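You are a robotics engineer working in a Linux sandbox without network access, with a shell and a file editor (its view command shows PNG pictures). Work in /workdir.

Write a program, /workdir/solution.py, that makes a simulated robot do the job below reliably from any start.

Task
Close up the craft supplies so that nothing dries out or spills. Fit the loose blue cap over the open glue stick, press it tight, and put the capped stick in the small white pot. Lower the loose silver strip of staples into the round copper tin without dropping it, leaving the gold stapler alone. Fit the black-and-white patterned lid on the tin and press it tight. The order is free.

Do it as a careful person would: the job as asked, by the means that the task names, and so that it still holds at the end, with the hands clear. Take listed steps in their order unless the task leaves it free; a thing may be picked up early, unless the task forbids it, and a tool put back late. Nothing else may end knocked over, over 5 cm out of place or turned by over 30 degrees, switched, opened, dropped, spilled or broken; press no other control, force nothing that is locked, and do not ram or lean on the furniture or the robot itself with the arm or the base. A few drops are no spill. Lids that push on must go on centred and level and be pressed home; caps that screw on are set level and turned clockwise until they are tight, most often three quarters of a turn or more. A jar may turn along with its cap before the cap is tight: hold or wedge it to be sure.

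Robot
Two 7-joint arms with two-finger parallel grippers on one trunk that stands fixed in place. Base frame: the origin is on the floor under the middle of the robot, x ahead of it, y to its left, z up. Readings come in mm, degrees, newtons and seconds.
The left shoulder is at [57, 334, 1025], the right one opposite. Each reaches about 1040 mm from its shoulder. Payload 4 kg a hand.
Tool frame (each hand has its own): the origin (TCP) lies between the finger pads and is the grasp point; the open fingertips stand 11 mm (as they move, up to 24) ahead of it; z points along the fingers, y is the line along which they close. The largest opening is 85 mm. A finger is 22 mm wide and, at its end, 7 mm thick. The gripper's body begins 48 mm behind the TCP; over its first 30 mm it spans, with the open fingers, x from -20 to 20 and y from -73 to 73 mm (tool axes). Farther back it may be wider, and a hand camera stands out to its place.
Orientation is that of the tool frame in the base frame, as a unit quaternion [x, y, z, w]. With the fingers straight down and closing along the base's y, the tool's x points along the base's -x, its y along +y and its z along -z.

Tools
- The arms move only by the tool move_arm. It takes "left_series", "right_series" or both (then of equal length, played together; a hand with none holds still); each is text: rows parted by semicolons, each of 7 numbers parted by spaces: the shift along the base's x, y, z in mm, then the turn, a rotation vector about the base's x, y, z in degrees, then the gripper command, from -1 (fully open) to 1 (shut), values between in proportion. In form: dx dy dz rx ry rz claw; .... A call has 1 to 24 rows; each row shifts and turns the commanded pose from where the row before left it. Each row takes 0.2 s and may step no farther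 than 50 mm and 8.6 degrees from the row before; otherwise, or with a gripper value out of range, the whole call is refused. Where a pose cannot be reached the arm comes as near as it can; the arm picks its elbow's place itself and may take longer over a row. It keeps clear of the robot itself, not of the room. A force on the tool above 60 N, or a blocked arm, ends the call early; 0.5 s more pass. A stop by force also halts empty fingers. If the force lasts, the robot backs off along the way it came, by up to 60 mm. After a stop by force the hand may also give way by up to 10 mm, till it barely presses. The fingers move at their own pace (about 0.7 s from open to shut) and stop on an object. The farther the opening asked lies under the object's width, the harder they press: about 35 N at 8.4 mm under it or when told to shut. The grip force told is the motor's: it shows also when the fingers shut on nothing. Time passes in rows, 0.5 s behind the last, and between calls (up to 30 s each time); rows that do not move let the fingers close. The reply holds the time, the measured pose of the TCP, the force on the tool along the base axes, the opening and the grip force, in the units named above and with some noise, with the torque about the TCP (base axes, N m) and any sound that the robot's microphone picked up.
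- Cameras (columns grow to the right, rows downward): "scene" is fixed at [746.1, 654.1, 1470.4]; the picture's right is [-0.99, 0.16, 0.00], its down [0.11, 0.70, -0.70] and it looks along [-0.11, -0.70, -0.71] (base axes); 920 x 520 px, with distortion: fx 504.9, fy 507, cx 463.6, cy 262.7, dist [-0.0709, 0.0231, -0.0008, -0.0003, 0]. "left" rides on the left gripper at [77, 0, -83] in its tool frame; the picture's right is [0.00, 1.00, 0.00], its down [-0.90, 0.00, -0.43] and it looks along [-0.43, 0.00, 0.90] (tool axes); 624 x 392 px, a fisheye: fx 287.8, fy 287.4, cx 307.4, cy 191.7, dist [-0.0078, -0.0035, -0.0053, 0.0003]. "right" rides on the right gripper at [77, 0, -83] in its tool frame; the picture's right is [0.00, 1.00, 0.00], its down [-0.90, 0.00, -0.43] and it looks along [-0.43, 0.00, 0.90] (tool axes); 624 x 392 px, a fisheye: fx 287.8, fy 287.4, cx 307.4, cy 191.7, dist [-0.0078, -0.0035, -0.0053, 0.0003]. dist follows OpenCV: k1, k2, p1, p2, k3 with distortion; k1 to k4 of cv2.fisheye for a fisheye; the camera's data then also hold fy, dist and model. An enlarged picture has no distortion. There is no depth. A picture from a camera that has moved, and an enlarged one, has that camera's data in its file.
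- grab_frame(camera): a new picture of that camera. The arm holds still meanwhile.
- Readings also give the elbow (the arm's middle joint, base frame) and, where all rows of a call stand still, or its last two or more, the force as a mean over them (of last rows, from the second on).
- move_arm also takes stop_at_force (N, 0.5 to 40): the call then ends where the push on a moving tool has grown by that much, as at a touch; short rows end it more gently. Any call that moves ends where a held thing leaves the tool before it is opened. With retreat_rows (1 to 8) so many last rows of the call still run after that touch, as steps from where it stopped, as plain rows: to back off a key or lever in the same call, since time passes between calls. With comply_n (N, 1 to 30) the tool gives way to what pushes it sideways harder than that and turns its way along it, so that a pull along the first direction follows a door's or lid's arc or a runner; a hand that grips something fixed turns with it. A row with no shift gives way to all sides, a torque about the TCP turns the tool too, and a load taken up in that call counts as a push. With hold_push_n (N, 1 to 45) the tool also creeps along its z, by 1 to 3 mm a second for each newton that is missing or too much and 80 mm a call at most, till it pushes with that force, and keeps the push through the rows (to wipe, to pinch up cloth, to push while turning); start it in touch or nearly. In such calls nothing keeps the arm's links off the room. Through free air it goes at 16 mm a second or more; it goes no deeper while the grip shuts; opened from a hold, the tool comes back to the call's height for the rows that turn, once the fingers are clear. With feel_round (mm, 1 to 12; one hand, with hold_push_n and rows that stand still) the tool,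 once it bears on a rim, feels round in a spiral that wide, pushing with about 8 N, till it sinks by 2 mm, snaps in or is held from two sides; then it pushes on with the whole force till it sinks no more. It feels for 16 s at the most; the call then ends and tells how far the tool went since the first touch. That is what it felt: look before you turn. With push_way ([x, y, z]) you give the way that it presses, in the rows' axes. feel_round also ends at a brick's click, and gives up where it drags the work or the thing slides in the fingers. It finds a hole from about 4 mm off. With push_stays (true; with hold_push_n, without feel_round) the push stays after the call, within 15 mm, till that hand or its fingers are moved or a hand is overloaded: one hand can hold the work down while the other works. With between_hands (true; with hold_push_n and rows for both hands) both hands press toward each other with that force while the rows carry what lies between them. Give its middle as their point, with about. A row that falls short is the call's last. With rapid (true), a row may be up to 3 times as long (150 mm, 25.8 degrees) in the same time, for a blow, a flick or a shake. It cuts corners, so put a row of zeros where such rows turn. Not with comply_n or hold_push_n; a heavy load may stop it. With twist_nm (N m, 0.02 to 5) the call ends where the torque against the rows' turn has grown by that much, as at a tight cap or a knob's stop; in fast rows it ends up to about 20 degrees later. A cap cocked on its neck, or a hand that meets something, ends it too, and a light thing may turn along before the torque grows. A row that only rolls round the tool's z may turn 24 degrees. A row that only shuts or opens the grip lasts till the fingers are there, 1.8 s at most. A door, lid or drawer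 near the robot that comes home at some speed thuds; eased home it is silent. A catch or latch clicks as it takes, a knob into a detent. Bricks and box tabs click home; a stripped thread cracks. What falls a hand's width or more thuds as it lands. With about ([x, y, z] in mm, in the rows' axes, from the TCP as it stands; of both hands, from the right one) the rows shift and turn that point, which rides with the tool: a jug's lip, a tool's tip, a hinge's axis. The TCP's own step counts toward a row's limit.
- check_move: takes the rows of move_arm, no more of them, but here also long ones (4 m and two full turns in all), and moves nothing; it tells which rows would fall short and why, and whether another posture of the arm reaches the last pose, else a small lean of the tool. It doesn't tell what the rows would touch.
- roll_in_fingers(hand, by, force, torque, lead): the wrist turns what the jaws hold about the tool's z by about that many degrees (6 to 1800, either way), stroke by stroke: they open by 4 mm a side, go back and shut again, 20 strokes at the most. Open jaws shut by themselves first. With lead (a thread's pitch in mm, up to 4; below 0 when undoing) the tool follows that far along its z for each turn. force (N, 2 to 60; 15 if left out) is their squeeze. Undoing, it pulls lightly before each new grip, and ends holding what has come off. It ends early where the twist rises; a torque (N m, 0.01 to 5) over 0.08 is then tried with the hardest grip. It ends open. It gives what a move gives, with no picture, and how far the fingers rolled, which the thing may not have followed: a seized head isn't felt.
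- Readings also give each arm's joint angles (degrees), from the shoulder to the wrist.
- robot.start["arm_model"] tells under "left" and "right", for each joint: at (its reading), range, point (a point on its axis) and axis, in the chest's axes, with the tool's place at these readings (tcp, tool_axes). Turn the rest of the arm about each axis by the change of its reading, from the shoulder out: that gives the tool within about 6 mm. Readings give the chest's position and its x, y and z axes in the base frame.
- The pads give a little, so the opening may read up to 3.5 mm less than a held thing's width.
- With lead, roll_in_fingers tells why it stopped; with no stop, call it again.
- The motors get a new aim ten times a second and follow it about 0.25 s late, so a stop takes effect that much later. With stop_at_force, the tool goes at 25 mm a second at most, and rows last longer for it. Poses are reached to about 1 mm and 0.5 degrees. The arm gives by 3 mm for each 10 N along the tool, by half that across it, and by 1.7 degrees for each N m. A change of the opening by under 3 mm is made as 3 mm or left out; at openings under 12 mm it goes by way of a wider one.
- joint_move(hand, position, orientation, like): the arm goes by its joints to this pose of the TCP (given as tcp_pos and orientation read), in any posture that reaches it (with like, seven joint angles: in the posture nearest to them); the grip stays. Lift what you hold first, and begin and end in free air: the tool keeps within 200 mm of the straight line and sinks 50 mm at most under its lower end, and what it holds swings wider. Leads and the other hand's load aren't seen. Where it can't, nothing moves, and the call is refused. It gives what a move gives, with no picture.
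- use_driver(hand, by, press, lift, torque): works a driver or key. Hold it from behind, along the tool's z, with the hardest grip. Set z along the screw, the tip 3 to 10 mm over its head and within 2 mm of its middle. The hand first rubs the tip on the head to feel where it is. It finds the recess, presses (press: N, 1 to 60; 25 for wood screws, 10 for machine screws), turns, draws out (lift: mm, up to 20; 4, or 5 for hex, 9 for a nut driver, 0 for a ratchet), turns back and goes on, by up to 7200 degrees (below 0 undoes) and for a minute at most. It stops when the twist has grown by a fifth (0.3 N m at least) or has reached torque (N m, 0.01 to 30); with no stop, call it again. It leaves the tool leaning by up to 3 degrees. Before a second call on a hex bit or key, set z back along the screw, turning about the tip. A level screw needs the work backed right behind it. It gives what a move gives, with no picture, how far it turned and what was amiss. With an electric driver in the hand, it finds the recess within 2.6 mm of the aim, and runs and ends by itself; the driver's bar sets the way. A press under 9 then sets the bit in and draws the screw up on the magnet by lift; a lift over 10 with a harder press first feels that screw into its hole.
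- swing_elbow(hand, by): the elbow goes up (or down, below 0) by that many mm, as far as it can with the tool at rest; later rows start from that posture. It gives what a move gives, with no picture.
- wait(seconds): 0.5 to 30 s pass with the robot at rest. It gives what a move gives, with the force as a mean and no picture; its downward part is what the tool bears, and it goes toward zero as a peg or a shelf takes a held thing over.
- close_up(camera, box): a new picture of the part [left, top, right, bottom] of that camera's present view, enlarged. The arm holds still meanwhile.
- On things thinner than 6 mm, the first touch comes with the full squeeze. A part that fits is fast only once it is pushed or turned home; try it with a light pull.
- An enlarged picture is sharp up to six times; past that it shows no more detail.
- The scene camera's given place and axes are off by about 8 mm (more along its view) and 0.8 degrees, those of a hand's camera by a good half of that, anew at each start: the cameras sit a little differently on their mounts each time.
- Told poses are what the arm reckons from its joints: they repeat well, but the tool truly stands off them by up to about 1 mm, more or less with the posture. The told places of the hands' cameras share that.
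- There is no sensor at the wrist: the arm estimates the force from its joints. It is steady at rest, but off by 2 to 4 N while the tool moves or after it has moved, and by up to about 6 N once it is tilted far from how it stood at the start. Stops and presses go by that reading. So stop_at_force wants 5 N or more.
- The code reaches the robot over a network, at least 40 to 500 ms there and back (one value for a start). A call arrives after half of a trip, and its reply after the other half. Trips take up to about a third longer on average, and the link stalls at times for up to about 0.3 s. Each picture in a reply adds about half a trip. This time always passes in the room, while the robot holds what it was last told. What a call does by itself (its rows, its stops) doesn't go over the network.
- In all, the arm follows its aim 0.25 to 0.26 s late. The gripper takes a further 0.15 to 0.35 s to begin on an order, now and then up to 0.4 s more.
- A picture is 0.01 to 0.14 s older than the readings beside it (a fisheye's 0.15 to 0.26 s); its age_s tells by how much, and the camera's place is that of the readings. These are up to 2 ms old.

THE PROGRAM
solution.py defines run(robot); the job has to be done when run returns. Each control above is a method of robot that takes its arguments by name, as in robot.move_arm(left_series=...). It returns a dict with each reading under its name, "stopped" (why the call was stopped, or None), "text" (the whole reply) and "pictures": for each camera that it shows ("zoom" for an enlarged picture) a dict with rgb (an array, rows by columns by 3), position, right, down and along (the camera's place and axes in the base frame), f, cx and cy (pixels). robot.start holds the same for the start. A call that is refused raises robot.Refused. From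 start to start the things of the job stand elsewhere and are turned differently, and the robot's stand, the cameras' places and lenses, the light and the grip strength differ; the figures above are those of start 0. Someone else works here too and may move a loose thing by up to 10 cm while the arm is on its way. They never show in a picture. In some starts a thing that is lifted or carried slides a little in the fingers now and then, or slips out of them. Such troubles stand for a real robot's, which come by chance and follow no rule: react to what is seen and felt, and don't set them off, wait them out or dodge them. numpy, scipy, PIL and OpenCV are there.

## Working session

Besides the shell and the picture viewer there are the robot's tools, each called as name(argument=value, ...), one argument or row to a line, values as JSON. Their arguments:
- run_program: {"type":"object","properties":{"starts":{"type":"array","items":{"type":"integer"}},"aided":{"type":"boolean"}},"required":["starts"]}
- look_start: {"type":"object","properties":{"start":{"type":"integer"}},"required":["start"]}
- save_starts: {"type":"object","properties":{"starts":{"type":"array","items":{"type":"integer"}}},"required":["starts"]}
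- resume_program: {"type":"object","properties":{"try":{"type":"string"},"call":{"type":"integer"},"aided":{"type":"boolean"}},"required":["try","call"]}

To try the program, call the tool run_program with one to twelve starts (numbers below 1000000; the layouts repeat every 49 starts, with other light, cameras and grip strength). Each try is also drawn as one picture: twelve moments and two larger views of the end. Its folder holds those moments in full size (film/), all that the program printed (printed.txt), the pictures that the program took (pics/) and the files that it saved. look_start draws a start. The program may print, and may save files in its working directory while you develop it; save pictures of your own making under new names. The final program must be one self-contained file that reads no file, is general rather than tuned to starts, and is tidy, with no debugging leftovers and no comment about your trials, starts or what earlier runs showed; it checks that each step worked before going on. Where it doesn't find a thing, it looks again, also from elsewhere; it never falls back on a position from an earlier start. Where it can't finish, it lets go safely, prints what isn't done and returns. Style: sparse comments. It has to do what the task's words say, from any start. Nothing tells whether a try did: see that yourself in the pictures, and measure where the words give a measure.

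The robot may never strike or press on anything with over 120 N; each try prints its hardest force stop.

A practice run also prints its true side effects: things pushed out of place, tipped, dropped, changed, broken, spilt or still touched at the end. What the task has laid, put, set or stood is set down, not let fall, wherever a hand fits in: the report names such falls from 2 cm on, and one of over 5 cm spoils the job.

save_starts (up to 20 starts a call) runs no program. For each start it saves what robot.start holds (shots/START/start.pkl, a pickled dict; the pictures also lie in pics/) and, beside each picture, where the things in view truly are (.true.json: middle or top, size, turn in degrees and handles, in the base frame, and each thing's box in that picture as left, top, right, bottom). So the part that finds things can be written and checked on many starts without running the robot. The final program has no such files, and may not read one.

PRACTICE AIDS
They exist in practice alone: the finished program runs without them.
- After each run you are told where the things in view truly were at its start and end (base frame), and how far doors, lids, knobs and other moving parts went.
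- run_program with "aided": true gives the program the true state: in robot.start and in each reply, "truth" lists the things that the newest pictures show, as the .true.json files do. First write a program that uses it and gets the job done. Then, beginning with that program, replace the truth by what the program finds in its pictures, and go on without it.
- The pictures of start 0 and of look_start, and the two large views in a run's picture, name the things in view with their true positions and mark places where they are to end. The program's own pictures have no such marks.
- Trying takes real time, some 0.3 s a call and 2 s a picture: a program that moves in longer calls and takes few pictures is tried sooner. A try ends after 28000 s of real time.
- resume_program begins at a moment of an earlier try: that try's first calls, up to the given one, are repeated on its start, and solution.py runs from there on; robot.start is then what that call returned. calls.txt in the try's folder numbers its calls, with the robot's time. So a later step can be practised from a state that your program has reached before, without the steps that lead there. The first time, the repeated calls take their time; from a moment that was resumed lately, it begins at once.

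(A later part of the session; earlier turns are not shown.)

```bash
cd /workdir && ls && wc -l src/*.py && cat src/c_job.py
```

```text
build.py
ds.py
ed.py
exp_lib.py
mk.py
mont.py
pics
runs
shots
show.sh
show_truth.py
solution.py
src
start0
summ.py
t1.py
t2.py
t3.py
t4.py
t5.py
t6.py
t7.py
t8.py
tmp
vis0.py
  362 src/a_vision.py
  198 src/b_arm.py
  554 src/c_job.py
   71 src/z_dbg.py
 1185 total


# ---------------------------------------------------------------- the job

Grip = namedtuple('Grip', 'width height spare squeeze tilt')
Load = namedtuple('Load', 'name width local')
Plan = namedtuple('Plan', 'cost arm stance width')

GRIPS = {'cap': Grip(26.5, 10, 22, 9, 22), 'capped': Grip(26.5, 73, 22, 9, 22),
         'lid': Grip(68, 1, 12, 9, 8), 'staples': Grip(12.6, 1, 16, 6, 18)}
SEATS = {'cap': ('stick', 66), 'capped': ('pot', 4), 'staples': ('tin', 4), 'lid': ('tin', 12)}
COVERS = {'cap': 'capped', 'lid': 'closed'}
CHORES = ('cap', 'capped', 'stick', 'pot'), ('staples', 'lid', 'closed', 'tin')
TILTS = range(-25, 56, 5)
RELEASE = 7


def grasp(point, azimuth, tilt, width):
    """The stance whose pads, shut to this width, have their lowest part at the point."""
    inset = np.sign(tilt) * np.clip(1.6 / np.tan(np.radians(max(abs(tilt), 1))), 2, 11)
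    corner = np.array([-11 * np.sign(tilt), 0, fingertip(width)])
    return bringing(corner, point - turn(UP, azimuth).apply(inset * X), azimuth, tilt)


def upright(local, point, azimuth):
    """The stance that stands a held thing on the point."""
    up = local.rot.apply(UP)
    return bringing(local.p, point, azimuth, np.degrees(np.arctan2(up[0], -up[2])))


def clearance(points, posts):
    x, y, radius, top, hollow = posts.T
    aside = np.hypot(points[:, :1] - x, points[:, 1:2] - y) - radius
    aside = np.maximum(aside, np.where(hollow, -aside - 1, 0))
    return np.hypot(np.maximum(aside, 0), np.maximum(points[:, 2:] - top, 0)).min(initial=999)


def overlap(a, pose_a, b, pose_b):
    return any(apart(pose_a.apply([x, y, 0]), pose_b.apply([u, v, 0])) < max(r, s) + 5
               for x, y, r in SHAPES[a].posts for u, v, s in SHAPES[b].posts)


class Job:
    def __init__(self, robot):
        self.robot = robot
        self.arms = [Arm(robot, side) for side in HANDS]
        self.where, self.views, self.failed, self.calibrated = {}, [], [], []
        self.unsure, self.tight, self.proud = True, [], {}
        self.loose = ['lid', 'tin', 'cap', 'stick', 'pot', 'staples']

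    # ---- getting about

    def posts(self, without=(), hollow=None):
        rows = [[*pose.apply([x, y, 0])[:2], r, pose.p[2] + SHAPES[name].height, name == hollow]
                for name, pose in self.where.items() if name not in without for x, y, r in SHAPES[name].posts]
        return np.array(rows, float).reshape(-1, 5)

    def outline(self, arm):
        points = hand_points(max(arm.gap, 0))
        if arm.load:
            points = np.concatenate([points, arm.load.local.apply(SHAPES[arm.load.name].body)])
        return points

    def room(self, stance, points, posts):
        points = stance.pose.apply(points)
        return min(clearance(points, posts), points[:, 2].min() - DESK)

    def travel(self, arm, goal):
        """Up, across at the lowest height that clears everything, and down."""
        start, points, posts = arm.stance, self.outline(arm), self.posts()
        lowest = DESK + (150 if not arm.load and apart(start.p, goal.p) > 150 else 0)
        for height in max(lowest, min(start.p[2], goal.p[2])) + np.arange(0, 220, 10):
            a, b = (s.raised(max(0, height - s.p[2])) for s in (start, goal))
            if all(self.room(s, points, posts) > 18 for s in [a] + a.steps(b, 20)):
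                break
        arm.go(*[s for s, end in ((a, start), (b, goal)) if s.p[2] > end.p[2]], goal)

    def park(self, arm):
        home = Stance(np.array([450, 420 * np.sign(arm.shoulder[1]), DESK + 300]), 0, 20)
        if np.linalg.norm(arm.aim.p - home.p) > 20:
            self.travel(arm, home)
            arm.jaws(85)
            arm.unwind()

    def use(self, arm):
        for other in self.arms:
            if other is not arm:
                self.park(other)

    # ---- finding things

    def survey(self, names, needed):
        """Look over the whole desk; where a thing is missed, look again from other places."""
        for x, shift in ((595, 0), (540, 130), (640, -130)):
            self.views = []
            for arm, ys in zip(self.arms, ((490, 230), (-290, -30))):
                self.use(arm)
                for y in ys:
                    self.travel(arm, Stance(np.array([x, y + shift, DESK + 320]), 0, 30))
                    self.views.append(arm.look_wide())
            missing = [name for name in self.locate(self.views, names) if name in needed]
            if not missing:
                return
        raise Setback(f'cannot find: {", ".join(missing)}')

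    def locate(self, views, names, within=np.inf):
        """Give each thing the best place that no other thing has; returns those not found."""
        missing = list(names)
        places = [(sight, name) for name in names for sight in spot(SHAPES[name], views) if sight.score > 0.3
                  and (name not in self.where or apart(sight.pose.p, self.where[name].p) < within)]
        for (pose, score), name in sorted(places, key=lambda place: -place[0].score):
            if name in missing and not any(overlap(name, pose, other, self.where[other])
                                           for other in self.where if other not in missing):
                self.where[name] = standing(pose.p, 0, heading(pose.rot.apply(X)))
                missing.remove(name)
                log('spot', name, round(score, 2), pose.p[:2].round(), off(name, pose.p))  #dbg
        return missing

    def review(self, arm, name):
        """Look at a thing and its neighbours from well above, and follow any that were moved."""
        point = self.where[name].p
        tilt = np.clip((apart(point, arm.shoulder) - 450) / 12, 15, 45)
        self.approach(arm, name, arm.outward(point), tilt, 370, GAZE + 8)
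        view, moved = arm.look_wide(), []
        for other in self.loose:
            shape, pose = SHAPES[other], self.where.get(other)
            if pose and view.holds(pose.apply(shape.body)).all():
                found = view.fit(shape, pose, [(X, 8), (Y, 8)], shape.turns)
                log('review', other, round(found.score, 2), off(other, found.pose.p)) if found.score < 0.7 else 0  #dbg
                if found.score > 0.6:
                    self.where[other] = found.pose
                else:
                    moved.append(other)
        self.locate([view], moved, 140)
        arm.unwind()

    def approach(self, arm, name, azimuth, tilt, nearest=160, angle=GAZE, above=20):
        """Bring the hand's camera as near to the thing as is safe."""
        top = self.where[name].p + SHAPES[name].height * UP
        points, posts = self.outline(arm), self.posts()
        for distance in range(nearest, 400, 10):
            stance = arm.viewpoint(top, azimuth, tilt, distance, angle)
            if self.room(stance, points, posts) > 20 and self.room(stance, points, posts[:0]) > above:
                break
        self.travel(arm, stance)

    def see(self, arm, name, play=10, rise=3):
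        """Measure where the thing stands from a close picture, using its known height."""
        shape, pose = SHAPES[name], self.where[name]
        view = arm.look(pose.p + 0.8 * shape.height * UP, shape.radius + play + 8)
        ray = unit(pose.p + shape.height * UP - view.camera.p)
        found = view.fit(shape, pose, [(X, play), (Y, play), (ray, rise * (name != 'staples'))], shape.turns)
        log('see', name, arm.side, round(found.score, 2), found.pose.p, off(name, view.grounded(shape, found.pose, pose.p[2]).p), draw(view, shape, found, name))  #dbg
        if found.score < 0.55:
            raise Setback(f'the {name} is not where it was')
        self.where[name] = view.grounded(shape, found.pose, pose.p[2])
        return view, found.pose

    def calibrate(self, arm):
        """Find how the camera sits on the hand, from views of one thing from several sides."""
        name = min(COVERS, key=lambda n: apart(self.where[n].p, arm.shoulder))
        height, outward = SHAPES[name].height, arm.outward(self.where[name].p)
        self.use(arm)
        told, local = [], []
        for swing, tilt, distance, angle in ((0, 25, 300, GAZE), (45, 30, 200, GAZE), (40, 30, 200, PALM),
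                                             (0, 45, 200, PALM), (-45, 30, 200, GAZE), (-40, 30, 200, PALM)):
            top = self.where[name].p + height * UP
            if arm.stretch(arm.viewpoint(top, outward + swing, tilt, distance + 40, angle)) > REACH:
                swing, tilt = swing / 2, tilt + 12
            self.approach(arm, name, outward + swing, tilt, distance, angle, 110)
            view, pose = self.see(arm, name, 16 if told else 26, 20)
            told.append(view.told)
            local.append(view.camera.inv().apply(pose.p + height * UP))
        rays = unit(np.array(local))

        def misfit(v):
            mount, top = Pose(v[:3], turn(v[3:6], 1)), [v[7], v[8], DESK + height]
            errors = np.array([(t * mount).inv().apply(top) for t in told]) - (1 + v[6]) * np.array(local)
            ranges = (errors * rays).sum(1)
            aside = errors - ranges[:, None] * rays
            return np.concatenate([aside.ravel() / 0.25, ranges, v[:7] / [4, 4, 7, 0.4, 0.4, 0.4, 0.007]])

        best = least_squares(misfit, [0] * 7 + list(self.where[name].p[:2]))
        log('calib', arm.side, best.x, np.abs(best.fun[:18]).max() * .25, np.abs(best.fun[18:24]).max())  #dbg
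        if np.abs(best.fun).max() > 5:
            raise Setback(f'the views of the {name} disagree')
        arm.mount = Pose(best.x[:3], turn(best.x[3:6], 1))
        self.calibrated.append(arm)

    # ---- choosing how to take and put

    def effort(self, arm, stance, points, posts, best_tilt):
        stretch = max(arm.stretch(stance), arm.stretch(stance.raised(80)))
        swing = abs(stance.azimuth - arm.outward(stance.p))
        if stretch > REACH or swing > 105 or abs(stance.tilt) > 58:
            return np.inf
        room = clearance(stance.pose.apply(points), posts)
        if room < 2.5:
            return np.inf
        repeats = sum(side == arm.side and apart(s.p, stance.p) < 40
                      and np.hypot(s.azimuth - stance.azimuth, 2 * (s.tilt - stance.tilt)) < 22
                      for side, s in self.failed)
        return (max(0, stretch - 680) / 12 + (swing / 45) ** 2 + ((stance.tilt - best_tilt) / 15) ** 2
                + (max(0, 18 - room) / 5) ** 2 + 6 * repeats)

    def ways_to_put(self, arm, load, point, onto):
        points = hand_points(load.width, load.width + RELEASE)
        posts = self.posts([load.name] + [onto] * (load.name in COVERS), onto)
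        stances = [upright(load.local, point, arm.outward(point) + swing) for swing in range(-90, 91, 15)]
        plans = [Plan(self.effort(arm, s, points, posts, GRIPS[load.name].tilt), arm, s, load.width) for s in stances]
        return sorted((p for p in plans if p.cost < np.inf), key=lambda p: p.cost)

    def ways_to_take(self, arm, name, widths):
        pose, grip = self.where[name], GRIPS[name]
        posts = self.posts([other for other in self.where if apart(self.where[other].p, pose.p) < 8])
        for width in widths:
            azimuths = arm.outward(pose.p) + np.arange(-90, 91, 15)
            if name == 'staples':
                along = heading(pose.rot.apply(X)) + 90 * (width != grip.width)
                azimuths = along % 180 - np.array([0, 180])
            points = hand_points(width, min(85, width + grip.spare))
            for tilt, azimuth in itertools.product(TILTS, azimuths):
                stance = grasp(pose.p + grip.height * UP, azimuth, tilt, width)
                cost = self.effort(arm, stance, points, posts, grip.tilt)
                if cost < np.inf:
                    yield Plan(cost, arm, stance, width)

    def choose(self, arms, name, point, onto):
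        """The easiest grasp from which the same hand can also put the thing on the point."""
        widths = [GRIPS[name].width] + [50] * (name == 'staples' and onto is None)
        plans = []
        for arm in arms:
            onward = {}
            for plan in self.ways_to_take(arm, name, widths):
                key = plan.stance.tilt, plan.width
                if key not in onward:
                    load = Load(name, plan.width, plan.stance.pose.inv() * self.where[name])
                    onward[key] = self.ways_to_put(arm, load, point, onto)[:1]
                plans += [(plan.cost + put.cost + 4 * (plan.width == 50), plan, put) for put in onward[key]]
        for cost, plan, put in sorted(plans, key=lambda p: p[0])[:12]:
            log('plan', name, plan.arm.side, cost, plan.stance, plan.width, put.stance)  #dbg
            self.use(plan.arm)
            if plan.arm.reaches(plan.stance.raised(80), plan.stance, plan.stance.raised(80),
                                put.stance.raised(80), put.stance):
                return plan
        return None

    def seat(self, name):
        onto, lift = SEATS[name]
        return self.where[onto].p + lift * UP, onto

    def free_spot(self, near):
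        """The nearest bare place on the desk, among the things and well clear of each."""
        xs, ys = np.array([pose.p[:2] for pose in self.where.values()]).T
        spots = block((xs.min() + 10, max(xs.max(), xs.min() + 120)), (-300, 300), (DESK, DESK), 20)
        disc, posts = np.concatenate([circle(r, 0, 16)[0] for r in (10, 25, 40)]), self.posts()
        for point in sorted(spots, key=lambda p: apart(p, near)):
            bare = [view.plain(point + disc).mean() for view in self.views if view.holds(point + disc).all()]
            if clearance(point[None], posts) > 65 and max(bare, default=0) > 0.9:
                return point
        raise Setback('there is no free place on the desk')

    # ---- handling

    def size_up(self, name, point, onto):
        """Choose a grasp and confirm it from close by; None where no hand can bring the thing to the point."""
        for _ in range(3):
            plan = self.choose(self.arms, name, point, onto)
            if not plan:
                return None
            arm = plan.arm
            if onto and apart(point, self.where[name].p) > 130:
                self.review(arm, onto)
            self.review(arm, name)
            point = self.seat(name)[0] if onto else point
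            plan = self.choose([arm], name, point, onto)
            if plan:
                self.failed.append((arm.side, plan.stance))
                self.approach(arm, name, plan.stance.azimuth, plan.stance.tilt)
                self.see(arm, name)
                self.failed.pop()
                plan = self.choose([arm], name, point, onto)
            if plan:
                return plan
        return None

    def take(self, name, point, onto):
        """Pick the thing up; gives the arm, or None where no hand can bring it to the point."""
        plan = self.size_up(name, point, onto)
        if not plan:
            return None
        arm, grip = plan.arm, GRIPS[name]
        self.failed.append((arm.side, plan.stance))
        self.travel(arm, plan.stance.raised(SHAPES[name].height - grip.height + 20))
        before = self.where[name].p
        self.see(arm, name, 5)
        stance = plan.stance._replace(p=plan.stance.p + self.where[name].p - before)
        arm.jaws(plan.width + grip.spare)
        arm.settle(stance.raised(SHAPES[name].height - grip.height + 8), 1)
        if arm.lower(stance) > 2:
            raise Setback(f'something is in the way beside the {name}')
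        arm.settle(stance, 0.9)
        arm.jaws(plan.width - grip.squeeze)
        log('grasp', name, arm.gap, arm.pose.p - stance.p)  #dbg
        if abs(arm.gap - plan.width + 1) > 3:
            raise Setback(f'the fingers missed the {name}')
        self.failed.pop()
        arm.load = Load(name, plan.width, arm.pose.inv() * self.where.pop(name))
        arm.move(stance.raised(20), step=8)
        return arm

    def check_load(self, arm):
        """Measure how the held thing now sits between the fingers."""
        name, shape = arm.load.name, SHAPES[arm.load.name]
        view = arm.look((arm.pose * arm.load.local).apply(0.8 * shape.height * UP), shape.radius + 16)
        pose, jaws = arm.pose * arm.load.local, arm.pose.rot.apply(Y)
        ray = unit(pose.apply(shape.height * UP) - view.camera.p)
        found = view.fit(shape, pose, [(jaws, 2), (unit(np.cross(jaws, ray)), 9), (ray, 8 * (name != 'staples'))])
        f2 = name == 'lid' and view.fit(shape, found.pose, [(jaws, 0.5), (unit(np.cross(jaws, ray)), 1), (ray, 1)], [(jaws, 8), (np.cross(jaws, UP), 8)]); log('   pitch', round(f2.score, 2), arm.pose.rot.inv().apply(row(found.pose, f2.pose)[3:])) if name == 'lid' else 0  #dbg
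        log('held', name, round(found.score, 2), row(pose, found.pose), off(name, found.pose.p), draw(view, shape, found, 'held'))  #dbg
        if found.score > 0.45:
            arm.load = arm.load._replace(local=arm.pose.inv() * found.pose)

    def best_put(self, arm, point, onto):
        for plan in self.ways_to_put(arm, arm.load, point, onto)[:6]:
            if arm.reaches(plan.stance.raised(80), plan.stance):
                return plan.stance
        raise Setback(f'the {arm.load.name} cannot be put there')

    def find_seat(self, arm):
        """Look past the load at the thing that takes it; if that has moved, look around for it."""
        name = arm.load.name
        onto = SEATS[name][0]
        for swing in (0, 40, -40, None):
            stance = self.best_put(arm, *self.seat(name))
            self.approach(arm, onto, stance.azimuth, stance.tilt, 130)
            try:
                return self.see(arm, onto)
            except Setback:
                if swing is None:
                    raise
            self.approach(arm, onto, arm.outward(self.where[onto].p) + swing, stance.tilt, 300, GAZE + 3)
            self.locate([arm.look_wide()], [onto], 140)

    def line_up(self, arm, twist):
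        """Hold the load true above its seat; gives the stance that has it home."""
        name = arm.load.name
        onto, lift = SEATS[name]
        above = SHAPES[onto].height - lift
        self.find_seat(arm)
        stance = upright(arm.load.local, self.seat(name)[0], self.best_put(arm, *self.seat(name)).azimuth + twist)
        self.travel(arm, stance.raised(above + 14))
        self.check_load(arm)
        stance = upright(arm.load.local, self.seat(name)[0], stance.azimuth)
        arm.settle(stance.raised(above + 3), 0.55 if name == 'cap' else 1)
        log('lined', name, row(stance.raised(above + 3).pose, arm.pose))  #dbg
        return self.hook(arm, stance) if name == 'lid' else stance

    def hook(self, arm, home):
        """Dip the lid's near edge over the rim and nudge the tin with it, which centres the two."""
        ahead = turn(UP, home.azimuth).apply(X)
        rim = self.where['tin'].p + SHAPES['tin'].height * UP

        def held(shift, lift, lean):
            return bringing(arm.load.local.p, rim + shift * ahead + lift * UP, home.azimuth, home.tilt + lean)

        arm.move(held(-3.5, 8, 9), step=5)
        arm.move(held(-3.5, 2.3, 9), held(2, 2.3, 9), held(2, 1.2, 6), held(2, 0.1, 3), held(2, -1, 0), step=2)
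        self.where['tin'] = self.where['tin'].shifted(2 * ahead)
        return home._replace(p=home.p + 2 * ahead)

    def let_go(self, arm):
        load, arm.load = arm.load, None
        pose = arm.pose * load.local
        self.where[load.name] = Pose(pose.p, turn(UP, heading(pose.rot.apply(X))))
        arm.jaws(load.width + RELEASE)
        arm.move(arm.stance.raised(SHAPES[load.name].height - GRIPS[load.name].height + 25), step=12)
        arm.jaws(85)

    def set_down(self, arm, stance, proud=3.5):
        """Lower the load until it bears, and let go if that is at the right height."""
        left = arm.lower(stance.raised(-12)) - 12
        log('down', arm.load.name, left, arm.stopped is not None, row(stance.pose, arm.pose))  #dbg
        if not -3.5 < left < proud:
            arm.move(stance.raised(left + 15), step=10)
            return False
        self.let_go(arm)
        return True

    def set_aside(self, arm, point):
        ways = self.ways_to_put(arm, arm.load, point, None)
        if not ways:
            raise Setback(f'the {arm.load.name} cannot be put down')
        if arm.load.name == 'staples':
            ways.sort(key=lambda w: w.cost + 12 * (w.stance.pose * arm.load.local).rot.apply(X)[1] ** 2)
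        self.travel(arm, ways[0].stance.raised(15))
        name = arm.load.name
        self.check_load(arm)
        if not self.set_down(arm, upright(arm.load.local, point, ways[0].stance.azimuth)):
            raise Setback(f'the {name} cannot be put down')
        self.where[name] = self.where[name].shifted((DESK - self.where[name].p[2]) * UP)

    def fetch(self, name):
        arm = self.take(name, *self.seat(name))
        if not arm:
            point = self.free_spot(np.array([600, 0.2 * self.seat(name)[0][1]]))
            arm = self.take(name, point, None)
            if arm:
                self.set_aside(arm, point)
                arm = self.take(name, *self.seat(name))
        if not arm:
            raise Setback(f'the {name} is out of reach')
        return arm

    def deliver(self, name):
        """Bring the thing to rest on its seat; where it catches, try again with it turned a little."""
        arm = self.fetch(name)
        for twist, proud in ((0, 2.2), (10, 2.2), (-10, 2.2), (0, 5.5)):
            if self.set_down(arm, self.line_up(arm, twist), proud if name in COVERS else 3.5):
                return arm
        raise Setback(f'the {name} did not come to rest where it should')

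    def merge(self, name, onto, both):
        del self.where[name]
        self.where[both] = self.where.pop(onto)
        self.loose = [n for n in self.loose if n not in (name, onto)] + [both]

    def cover(self, name):
        """Set the cap or the lid loosely on its thing."""
        self.deliver(name)
        self.merge(name, SEATS[name][0], COVERS[name])

    def reseat(self, both):
        """Take off a cap or lid that stands proud, and set it on anew."""
        name = next(name for name in COVERS if COVERS[name] == both)
        onto, lift = SEATS[name]
        self.where[onto] = self.where.pop(both)
        self.where[name] = self.where[onto].shifted((lift + self.proud.pop(both)) * UP)
        self.loose = [n for n in self.loose if n != both] + [name, onto]
        self.cover(name)

    def tighten(self, name):
        """Press the middle of the cap or lid with shut fingers until it snaps."""
        top, points, posts = self.where[name].p + SHAPES[name].height * UP, hand_points(0), self.posts([name])
        plans = []
        for arm, tilt, swing in itertools.product(self.arms, range(5, 56, 5), range(-60, 61, 20)):
            stance = bringing([-11, 0, fingertip(0)], top, arm.outward(top) + swing, tilt)
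            moved = np.linalg.norm(arm.aim.p - stance.p) / 150
            plans.append(Plan(self.effort(arm, stance, points, posts, 18) + moved, arm, stance, 0))
        cost, arm, stance, _ = min(plans, key=lambda p: p.cost)
        if cost == np.inf:
            raise Setback(f'the {name} is out of reach')
        self.use(arm)
        self.failed.append((arm.side, stance))
        self.approach(arm, name, stance.azimuth, stance.tilt)
        self.see(arm, name)
        stance = stance._replace(p=stance.p + (self.where[name].p - top) * (X + Y))
        arm.jaws(0)
        self.travel(arm, stance.raised(20))
        arm.settle(stance.raised(8), 0.8)
        left = arm.lower(stance.raised(-10), 5) - 10
        log('touch', name, left, arm.push, stance)  #dbg
        snapped = left > -4 and arm.press(52, stance.p[2] - 5)
        log('pressed', name, snapped, arm.pose.p - stance.p)  #dbg
        if left > -4 and not snapped:
            arm.move(stance.raised(left + 5), step=5)
            left = arm.lower(stance.raised(-10), 5) - 10
            log('touch again', name, left)  #dbg
        arm.move(stance.raised(25), step=12)
        arm.jaws(85)
        if left <= -4:
            raise Setback(f'the fingers missed the {name}')
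        self.failed.pop()
        if snapped or left < 1:
            self.tight.append(name)
        else:
            self.proud[name] = left

    def stow(self, name):
        """Set the thing down inside its container, and see that it is there."""
        arm, onto = self.deliver(name), SEATS[name][0]
        self.approach(arm, name, *arm.stance[1:], 190)
        self.see(arm, name, 15)
        self.see(arm, onto)
        if apart(self.where[name].p, self.where[onto].p) > 20:
            raise Setback(f'the {name} is not in the {onto}')
        self.merge(name, onto, 'potted' if onto == 'pot' else onto)

    def prepare(self):
        for arm in self.arms:
            arm.go(arm.stance._replace(p=np.array([480, 300 * np.sign(arm.shoulder[1]), DESK + 330])))
        for arm in self.arms:
            arm.go(arm.stance._replace(azimuth=0))

    def get_bearings(self, needed):
        if len(self.calibrated) < 2:
            self.survey(COVERS, COVERS)
        for arm in self.arms[::-1]:
            if arm not in self.calibrated:
                self.calibrate(arm)
        self.survey(self.loose, needed)

    def regroup(self):
        for arm in self.arms:
            if arm.load:
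                arm.move(arm.stance.raised(25), step=10)
                self.set_aside(arm, self.free_spot(arm.pose.p))
            elif arm.pose.p[2] < DESK + 150:
                arm.jaws(min(85, arm.gap + 10))
                arm.move(arm.stance.raised(DESK + 150 - arm.pose.p[2]), step=20)
                arm.jaws(85)

    def next_step(self, chore):
        for name in chore:
            if name in self.loose and name in COVERS:
                return self.cover, name
            if name in self.proud:
                return self.reseat, name
            if name in self.loose and name in COVERS.values() and name not in self.tight:
                return self.tighten, name
            if name in self.loose and name in SEATS:
                return self.stow, name
        return None

    def work_at(self, chore):
        """Take the steps of a chore as they fall due; True once none is left."""
        for _ in range(9):
            if not self.next_step(chore):
                break
            try:
                if self.unsure:
                    self.regroup()
                    self.get_bearings(chore)
                    self.unsure = False
                step, name = self.next_step(chore)
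                log('=====', step.__name__, name)  #dbg
                step(name)
            except (Setback, self.robot.Refused) as trouble:
                self.unsure = True
                print(trouble)
                log('!!!!!', trouble)  #dbg
        return not self.next_step(chore)


def run(robot):
    robot = spy(robot)  #dbg
    job = Job(robot)
    job.prepare()
    for chore in CHORES:
        if not job.work_at(chore):
            step, name = job.next_step(chore)
            print(f'not done: {step.__name__} {name}')
    for arm in job.arms:
        job.park(arm)
```

```bash
cd /workdir && cat src/b_arm.py && cat src/z_dbg.py && cat build.py && cat summ.py show.sh
```

```text
# ---------------------------------------------------------------- arms

WRIST, REACH = 309, 718
GAZE, PALM = 9.5, 40
EASY_POSTURE = [0, 10, 0, 100, 0, 50, 0]


class Setback(Exception):
    """A step went wrong, and what is known about the desk may be out of date."""


class Stance(namedtuple('Stance', 'p azimuth tilt')):
    """A tool pose with level jaws: the fingers lean by `tilt` toward `azimuth`, the camera on that side."""

    @property
    def pose(self):
        return Pose(self.p, Rot.from_euler('xyz', [180, -self.tilt, self.azimuth], degrees=True))

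    def raised(self, by):
        return self._replace(p=self.p + by * UP)

    def steps(self, goal, length):
        swing = np.hypot(goal.azimuth - self.azimuth, goal.tilt - self.tilt)
        n = int(max(np.linalg.norm(goal.p - self.p) / length, swing / 7.5)) + 1
        return [Stance(*(a + (b - a) * k / n for a, b in zip(self, goal))) for k in range(1, n + 1)]


def bringing(local, point, azimuth, tilt):
    """The stance that brings a point given in the tool frame to a point of the room."""
    return Stance(point - Stance(0 * UP, azimuth, tilt).pose.apply(local), azimuth, tilt)


def fingertip(gap):
    swing = gap / 114.3 - 0.103
    return 11 + 57.15 * (np.sqrt(1 - swing ** 2) - 0.767)


def block(x, y, z, step):
    axes = [np.linspace(lo, hi, int((hi - lo) / step) + 2) for lo, hi in (x, y, z)]
    return np.stack(np.meshgrid(*axes), -1).reshape(-1, 3)


def hand_points(*gaps):
    parts = [block((-20, 20), (0, 42), (-104, -48), 20), block((-38, 38), (0, 38), (-250, -104), 30),
             block((-54, -32), (0, 25), (-120, -84), 20), block((63, 98), (0, 14), (-115, -85), 20),
             block((31, 75), (0, 50), (-166, -144), 25), block((-19, 19), (40, 73), (-92, -68), 20)]
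    for gap in gaps:
        g, tip = gap / 2, fingertip(gap)
        parts += [block((-11, 11), (g, g + 7), (tip - 6, tip), 7),
                  block((-11, 11), (g, g + 13), (tip - 38, tip - 6), 8),
                  block((-17, 17), (g, g + 31), (tip - 52, tip - 42), 14)]
    half = np.concatenate(parts)
    return np.concatenate([half, half * [1, -1, 1]])


def row(a, b):
    return np.append(b.p - a.p, np.degrees((b.rot * a.rot.inv()).as_rotvec()))


class Arm:
    def __init__(self, robot, side):
        start, model = robot.start, robot.start['arm_model'][side]
        self.robot, self.side = robot, side
        self.claw, self.load, self.snapped = -1.0, None, False
        self.read(start)
        self.aim = self.pose
        # The hands start facing the robot; they must turn round the way that unwinds the wrist.
        self.azimuth = 180 * np.sign(model['axis'][6][2] * model['at'][6])
        self.shoulder = np.array(start['chest position']) + model['point'][0] * (X + Y)
        picture = start['pictures'][side]
        self.eye, self.mount = self.pose.inv() * camera_pose(picture), Pose(0 * UP, Rot.identity())
        self.f, self.centre = picture['f'], np.array([picture['cx'], picture['cy']])
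        self.size = np.array(picture['rgb'].shape[1::-1])

    def read(self, reply):
        side = self.side
        self.pose = Pose(np.array(reply[f'{side}_tcp_pos']), Rot.from_quat(reply[f'{side}_orientation']))
        self.push, self.gap = reply[f'{side}_ft_force'][2], reply[f'{side}_finger_gap']
        self.joints, self.stopped = np.array(reply[f'{side}_joint angles']), reply['stopped']
        self.snapped |= bool(re.search('heard.*(snap|click)', reply['text']))
        if self.load and self.gap < self.load.width - 5:
            name, self.load = self.load.name, None
            self.aim = self.pose
            raise Setback(f'the {name} slipped out')

    @property
    def stance(self):
        x, y, z = self.aim.rot.as_matrix().T
        azimuth = self.azimuth + (heading(y) + 270 - self.azimuth) % 360 - 180
        return Stance(self.aim.p, azimuth, np.degrees(np.arctan2(x[2], -z[2])))

    def series(self, poses):
        rows = [np.append(row(a, b), self.claw) for a, b in zip([self.aim] + poses, poses)]
        return {f'{self.side}_series': ';'.join(' '.join(f'{v:.3f}' for v in r) for r in rows)}

    def play(self, poses, **options):
        """Run through the poses; False if the robot stopped on the way."""
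        for i in range(0, len(poses), 24):
            part = poses[i:i + 24]
            reply = self.robot.move_arm(**self.series(part), **options)
            self.aim = part[-1]
            self.read(reply)
            if self.stopped:
                self.aim = self.pose
            self.azimuth = self.stance.azimuth
            if self.stopped:
                return False
        return True

    def move(self, *goals, step=40, **options):
        path = [self.stance]
        for goal in goals:
            path += path[1:][-1:] + path[-1].steps(goal, step)
        return self.play([stance.pose for stance in path[1:]], **options)

    def go(self, *goals):
        if not self.move(*goals, step=25 if self.load else 40):
            raise Setback(f'the {self.side} arm was stopped')

    def settle(self, goal, within):
        """Come down on the goal, again and again until the joints' friction is allowed for."""
        self.move(goal, step=10)
        for _ in range(3):
            error = row(self.pose, goal.pose)
            askew = np.linalg.norm(error[3:]) > 0.7
            if np.linalg.norm(error[:3] * [1, 1, 0.5]) < within and not askew:
                return
            self.aim = Pose(goal.p - 0.8 * error[:3], self.pose.rot if askew else self.aim.rot)
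            self.move(goal.raised(8), goal, step=10)

    def lower(self, goal, force=7):
        """Go gently to the goal or to the first touch; gives the height left over."""
        self.move(goal, step=5, stop_at_force=force)
        return self.pose.p[2] - goal.p[2]

    def press(self, limit, floor):
        """Push straight down, undoing the arm's sideways give, until it snaps, resists or sinks to `floor`."""
        line, rest, idle = self.pose, self.stance, self.push
        self.snapped = False
        while not self.snapped and self.push - idle < limit and self.pose.p[2] > floor:
            error = 0.8 * row(self.pose, line)
            shift = np.clip(error[:3], -3, 3) * (X + Y) - 2.5 * UP
            if line.p[2] - self.aim.p[2] > 80 or not self.play([Pose(self.aim.p + shift, turn(error[3:], 1) * self.aim.rot)]):
                break
            log('  press', row(line, self.pose), self.push - idle, self.gap, self.snapped)  #dbg
        sunk = line.p[2] - self.pose.p[2]
        self.move(rest.raised(-sunk), step=10)
        return self.snapped

    def unwind(self):
        """Return to an easy posture if the arm's rolling joints have wandered toward their ends."""
        if np.abs(self.joints[::2]).max() > 100:
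            log('unwind', self.side, self.joints)  #dbg
            try:
                self.read(self.robot.joint_move(hand=self.side, position=self.aim.p.tolist(),
                                                orientation=self.aim.rot.as_quat().tolist(), like=EASY_POSTURE))
            except self.robot.Refused:
                return
            self.aim = self.pose
            log('  ->', self.joints)  #dbg

    def jaws(self, gap):
        self.claw = float(np.clip(1 - 2 * gap / 85, -1, 1))
        self.play([self.aim])

    def picture(self, low, high):
        self.read(self.robot.wait(seconds=0.5))
        box = np.clip([low, high], 0, self.size).astype(int).ravel().tolist()
        return View(self.robot.close_up(camera=self.side, box=box)['pictures']['zoom'], self.mount)

    def look(self, point, span):
        v = (self.pose * self.eye * self.mount).inv().apply(point)
        middle = self.centre + self.f * np.arctan2(np.hypot(*v[:2]), v[2]) * unit(v[:2])
        half = max(52, self.f * np.arctan(span / np.linalg.norm(v)))
        middle = np.clip(middle, 30, self.size - 30)
        return self.picture(middle - half, middle + half)

    def look_wide(self):
        return self.picture(self.centre - [160, 190], self.centre + [160, 130])

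    def viewpoint(self, point, azimuth, tilt, distance, angle=GAZE):
        """The stance that has the point in view at this distance and angle from the fingers' line."""
        return bringing(self.eye.p + turn(Y, -angle).apply(distance * UP), point, azimuth, tilt)

    def outward(self, point):
        return heading(point - self.shoulder)

    def stretch(self, stance):
        return np.linalg.norm(stance.pose.apply(-WRIST * UP) - self.shoulder)

    def reaches(self, *goals):
        path = [self.stance]
        for goal in goals:
            path += path[-1].steps(goal, 400)[::-8][::-1]
        reply = self.robot.check_move(**self.series([stance.pose for stance in path[1:]]))
        return 'fall short' not in reply['text']


# dev helpers
import time as _time
np.set_printoptions(precision=2, suppress=True, linewidth=220)
AIDED, TRUTH, _S = False, {}, {'n': 0, 'clock': 0, 'calls': 0}
_NAMES = {'lid': 'patterned tin lid', 'tin': 'round copper tin', 'cap': 'glue cap', 'stick': 'glue stick',
          'capped': 'glue cap', 'closed': 'patterned tin lid', 'pot': 'small white pot', 'potted': 'small white pot', 'staples': 'staple strip'}


def _fmt(a):
    if isinstance(a, Stance):
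        return '<%s az%.0f t%.0f>' % (a.p.round(), a.azimuth, a.tilt)
    if isinstance(a, (float, np.floating)):
        return '%.2f' % a
    return str(a).replace('array', '')


def log(*a):
    with open('log.txt', 'a') as f:
        print('%d %.0fs' % (_S['calls'], _S['clock']), *[_fmt(x) for x in a if x is not None], file=f)


def off(name, p):
    t = TRUTH.get(_NAMES[name]) or (TRUTH.get('white cup') if name == 'pot' else None)
    if t:
        c = t.get('centre', t.get('top'))
        return 'err%s tilt%s z%s' % ((p[:2] - c[:2]).round(1), t.get('tilt'), t.get('foot_top_z'))


def draw(view, shape, found, tag):
    im = np.clip(np.exp(view.log) - 15, 0, 255).astype(np.uint8)[..., ::-1].copy()
    for uv in view.project(view.edges(shape, found.pose)[0]):
        cv2.circle(im, tuple(np.clip(uv, -999, 999).round().astype(int).tolist()), 1, (0, 0, 255), -1)
    name = 'v%03d_%s.jpg' % (_S['calls'], tag)
    cv2.imwrite(name, im)


class spy:
    def __init__(self, robot):
        global AIDED
        self._robot, self.start, self.Refused = robot, robot.start, robot.Refused
        AIDED = 'truth' in robot.start

    def __getattr__(self, name):
        def call(**kw):
            _S['calls'] += 1
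            r = getattr(self._robot, name)(**kw)
            _S['clock'] = r.get('clock', _S['clock'])
            with open('trace.txt', 'a') as f:
                for h in HANDS:
                    if h + '_series' in kw and name == 'move_arm' or name == 'wait' and r[h + '_tcp_pos'][0] > 470:
                        rows = np.array([x.split() for x in kw[h + '_series'].split(';')], float) if name != 'wait' else np.zeros((0, 7))
                        q = Rot.from_quat(r[h + '_orientation']).as_euler('xyz', degrees=True)
                        print(_S['calls'], h[0], len(rows), rows.sum(0)[:6], r[h + '_tcp_pos'], (q + [180, 0, 0] + 180) % 360 - 180, r[h + '_ft_force'], r[h + '_finger_gap'], r[h + '_gripper_force'], np.round(r[h + '_joint angles']).astype(int), file=f)
            if name == 'close_up':
                for t in r.get('truth') or []:
                    TRUTH[t['name']] = t
                import pickle
                with open('looks.pkl', 'ab') as f:
                    pickle.dump(dict(call=_S['calls'], camera=kw['camera'], box=kw['box'], truth=[t for t in r.get('truth') or [] if t['name'] in list(_NAMES.values()) + ['white cup']],
                                     tcp=r.get(kw['camera'] + '_tcp_pos'), quat=r.get(kw['camera'] + '_orientation')), f)
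            if r.get('stopped') and 'as much as was asked' not in r['stopped']:
                log('   STOP', r['stopped'][:200])
            if name == 'check_move' and 'fall short' in r['text']:
                log('   SHORT', r['text'][:200])
            for l in r['text'].split('\n'):
                if l.startswith('heard'):
                    log('   ' + l)
            return r
        return call
import sys,re
s=''.join(open(f'src/{n}.py').read() for n in ('a_vision','b_arm','c_job'))
if 'final' in sys.argv:
    s=''.join(l for l in s.splitlines(True) if not l.rstrip().endswith('#dbg'))
else:
    s+=open('src/z_dbg.py').read()
open('solution.py','w').write(s)
compile(s,'solution.py','exec'); print(len(s.splitlines()),'lines')
import sys,glob,re,numpy as np
for d in sorted(sum([glob.glob(f'runs/{a}*') for a in sys.argv[1:]],[])):
    try: L=open(d+'/log.txt').read().split('\n')
    except OSError: continue
    o=[]; see={}
    for l in L:
        w=l.split()
        if len(w)<3: continue
        k=w[2]
        if k=='down': o.append(f'{w[3][:3] if w[3]!="capped" else "cpd"}{float(w[4]):+.1f}')
        elif k=='pressed': o.append('SNAP' if w[4]=='True' else 'NOSNAP')
        elif k=='see':
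            if float(w[5])<0.8: o.append(f'(see {w[3]} {w[5]} @{w[0]})')
        elif k=='held':
            v=np.array(re.search(r'\[(.*?)\]',l).group(1).split(),float); t=re.search(r'tilt(\S+)',l)
            t=t.group(1) if t and t.group(1)!='None' else 0
            if np.abs(v).max()>1.8 or float(w[4])<0.8 or float(t)>1: o.append(f'(held {w[3]} {w[4]} {v[:3].round(1)} tilt{t} @{w[0]})')
        elif k in('!!!!!','STOP','SHORT'): o.append('['+w[0]+' '+' '.join(w[2:])[:70]+']')
        elif k=='unwind': o.append('unwind')
        elif k=='heard:' and 'snap' not in l: o.append('['+w[0]+' '+' '.join(w[2:])[:40]+']')
    print(d[5:].replace('start',''),' '.join(o))
#!/bin/bash
# compact view of a run's log
grep -v "plan\|  press \| see \|heard\|spot\|lined\|grasp\|pitch\|  ->" runs/$1/log.txt | cut -c1-${2:-120}
```

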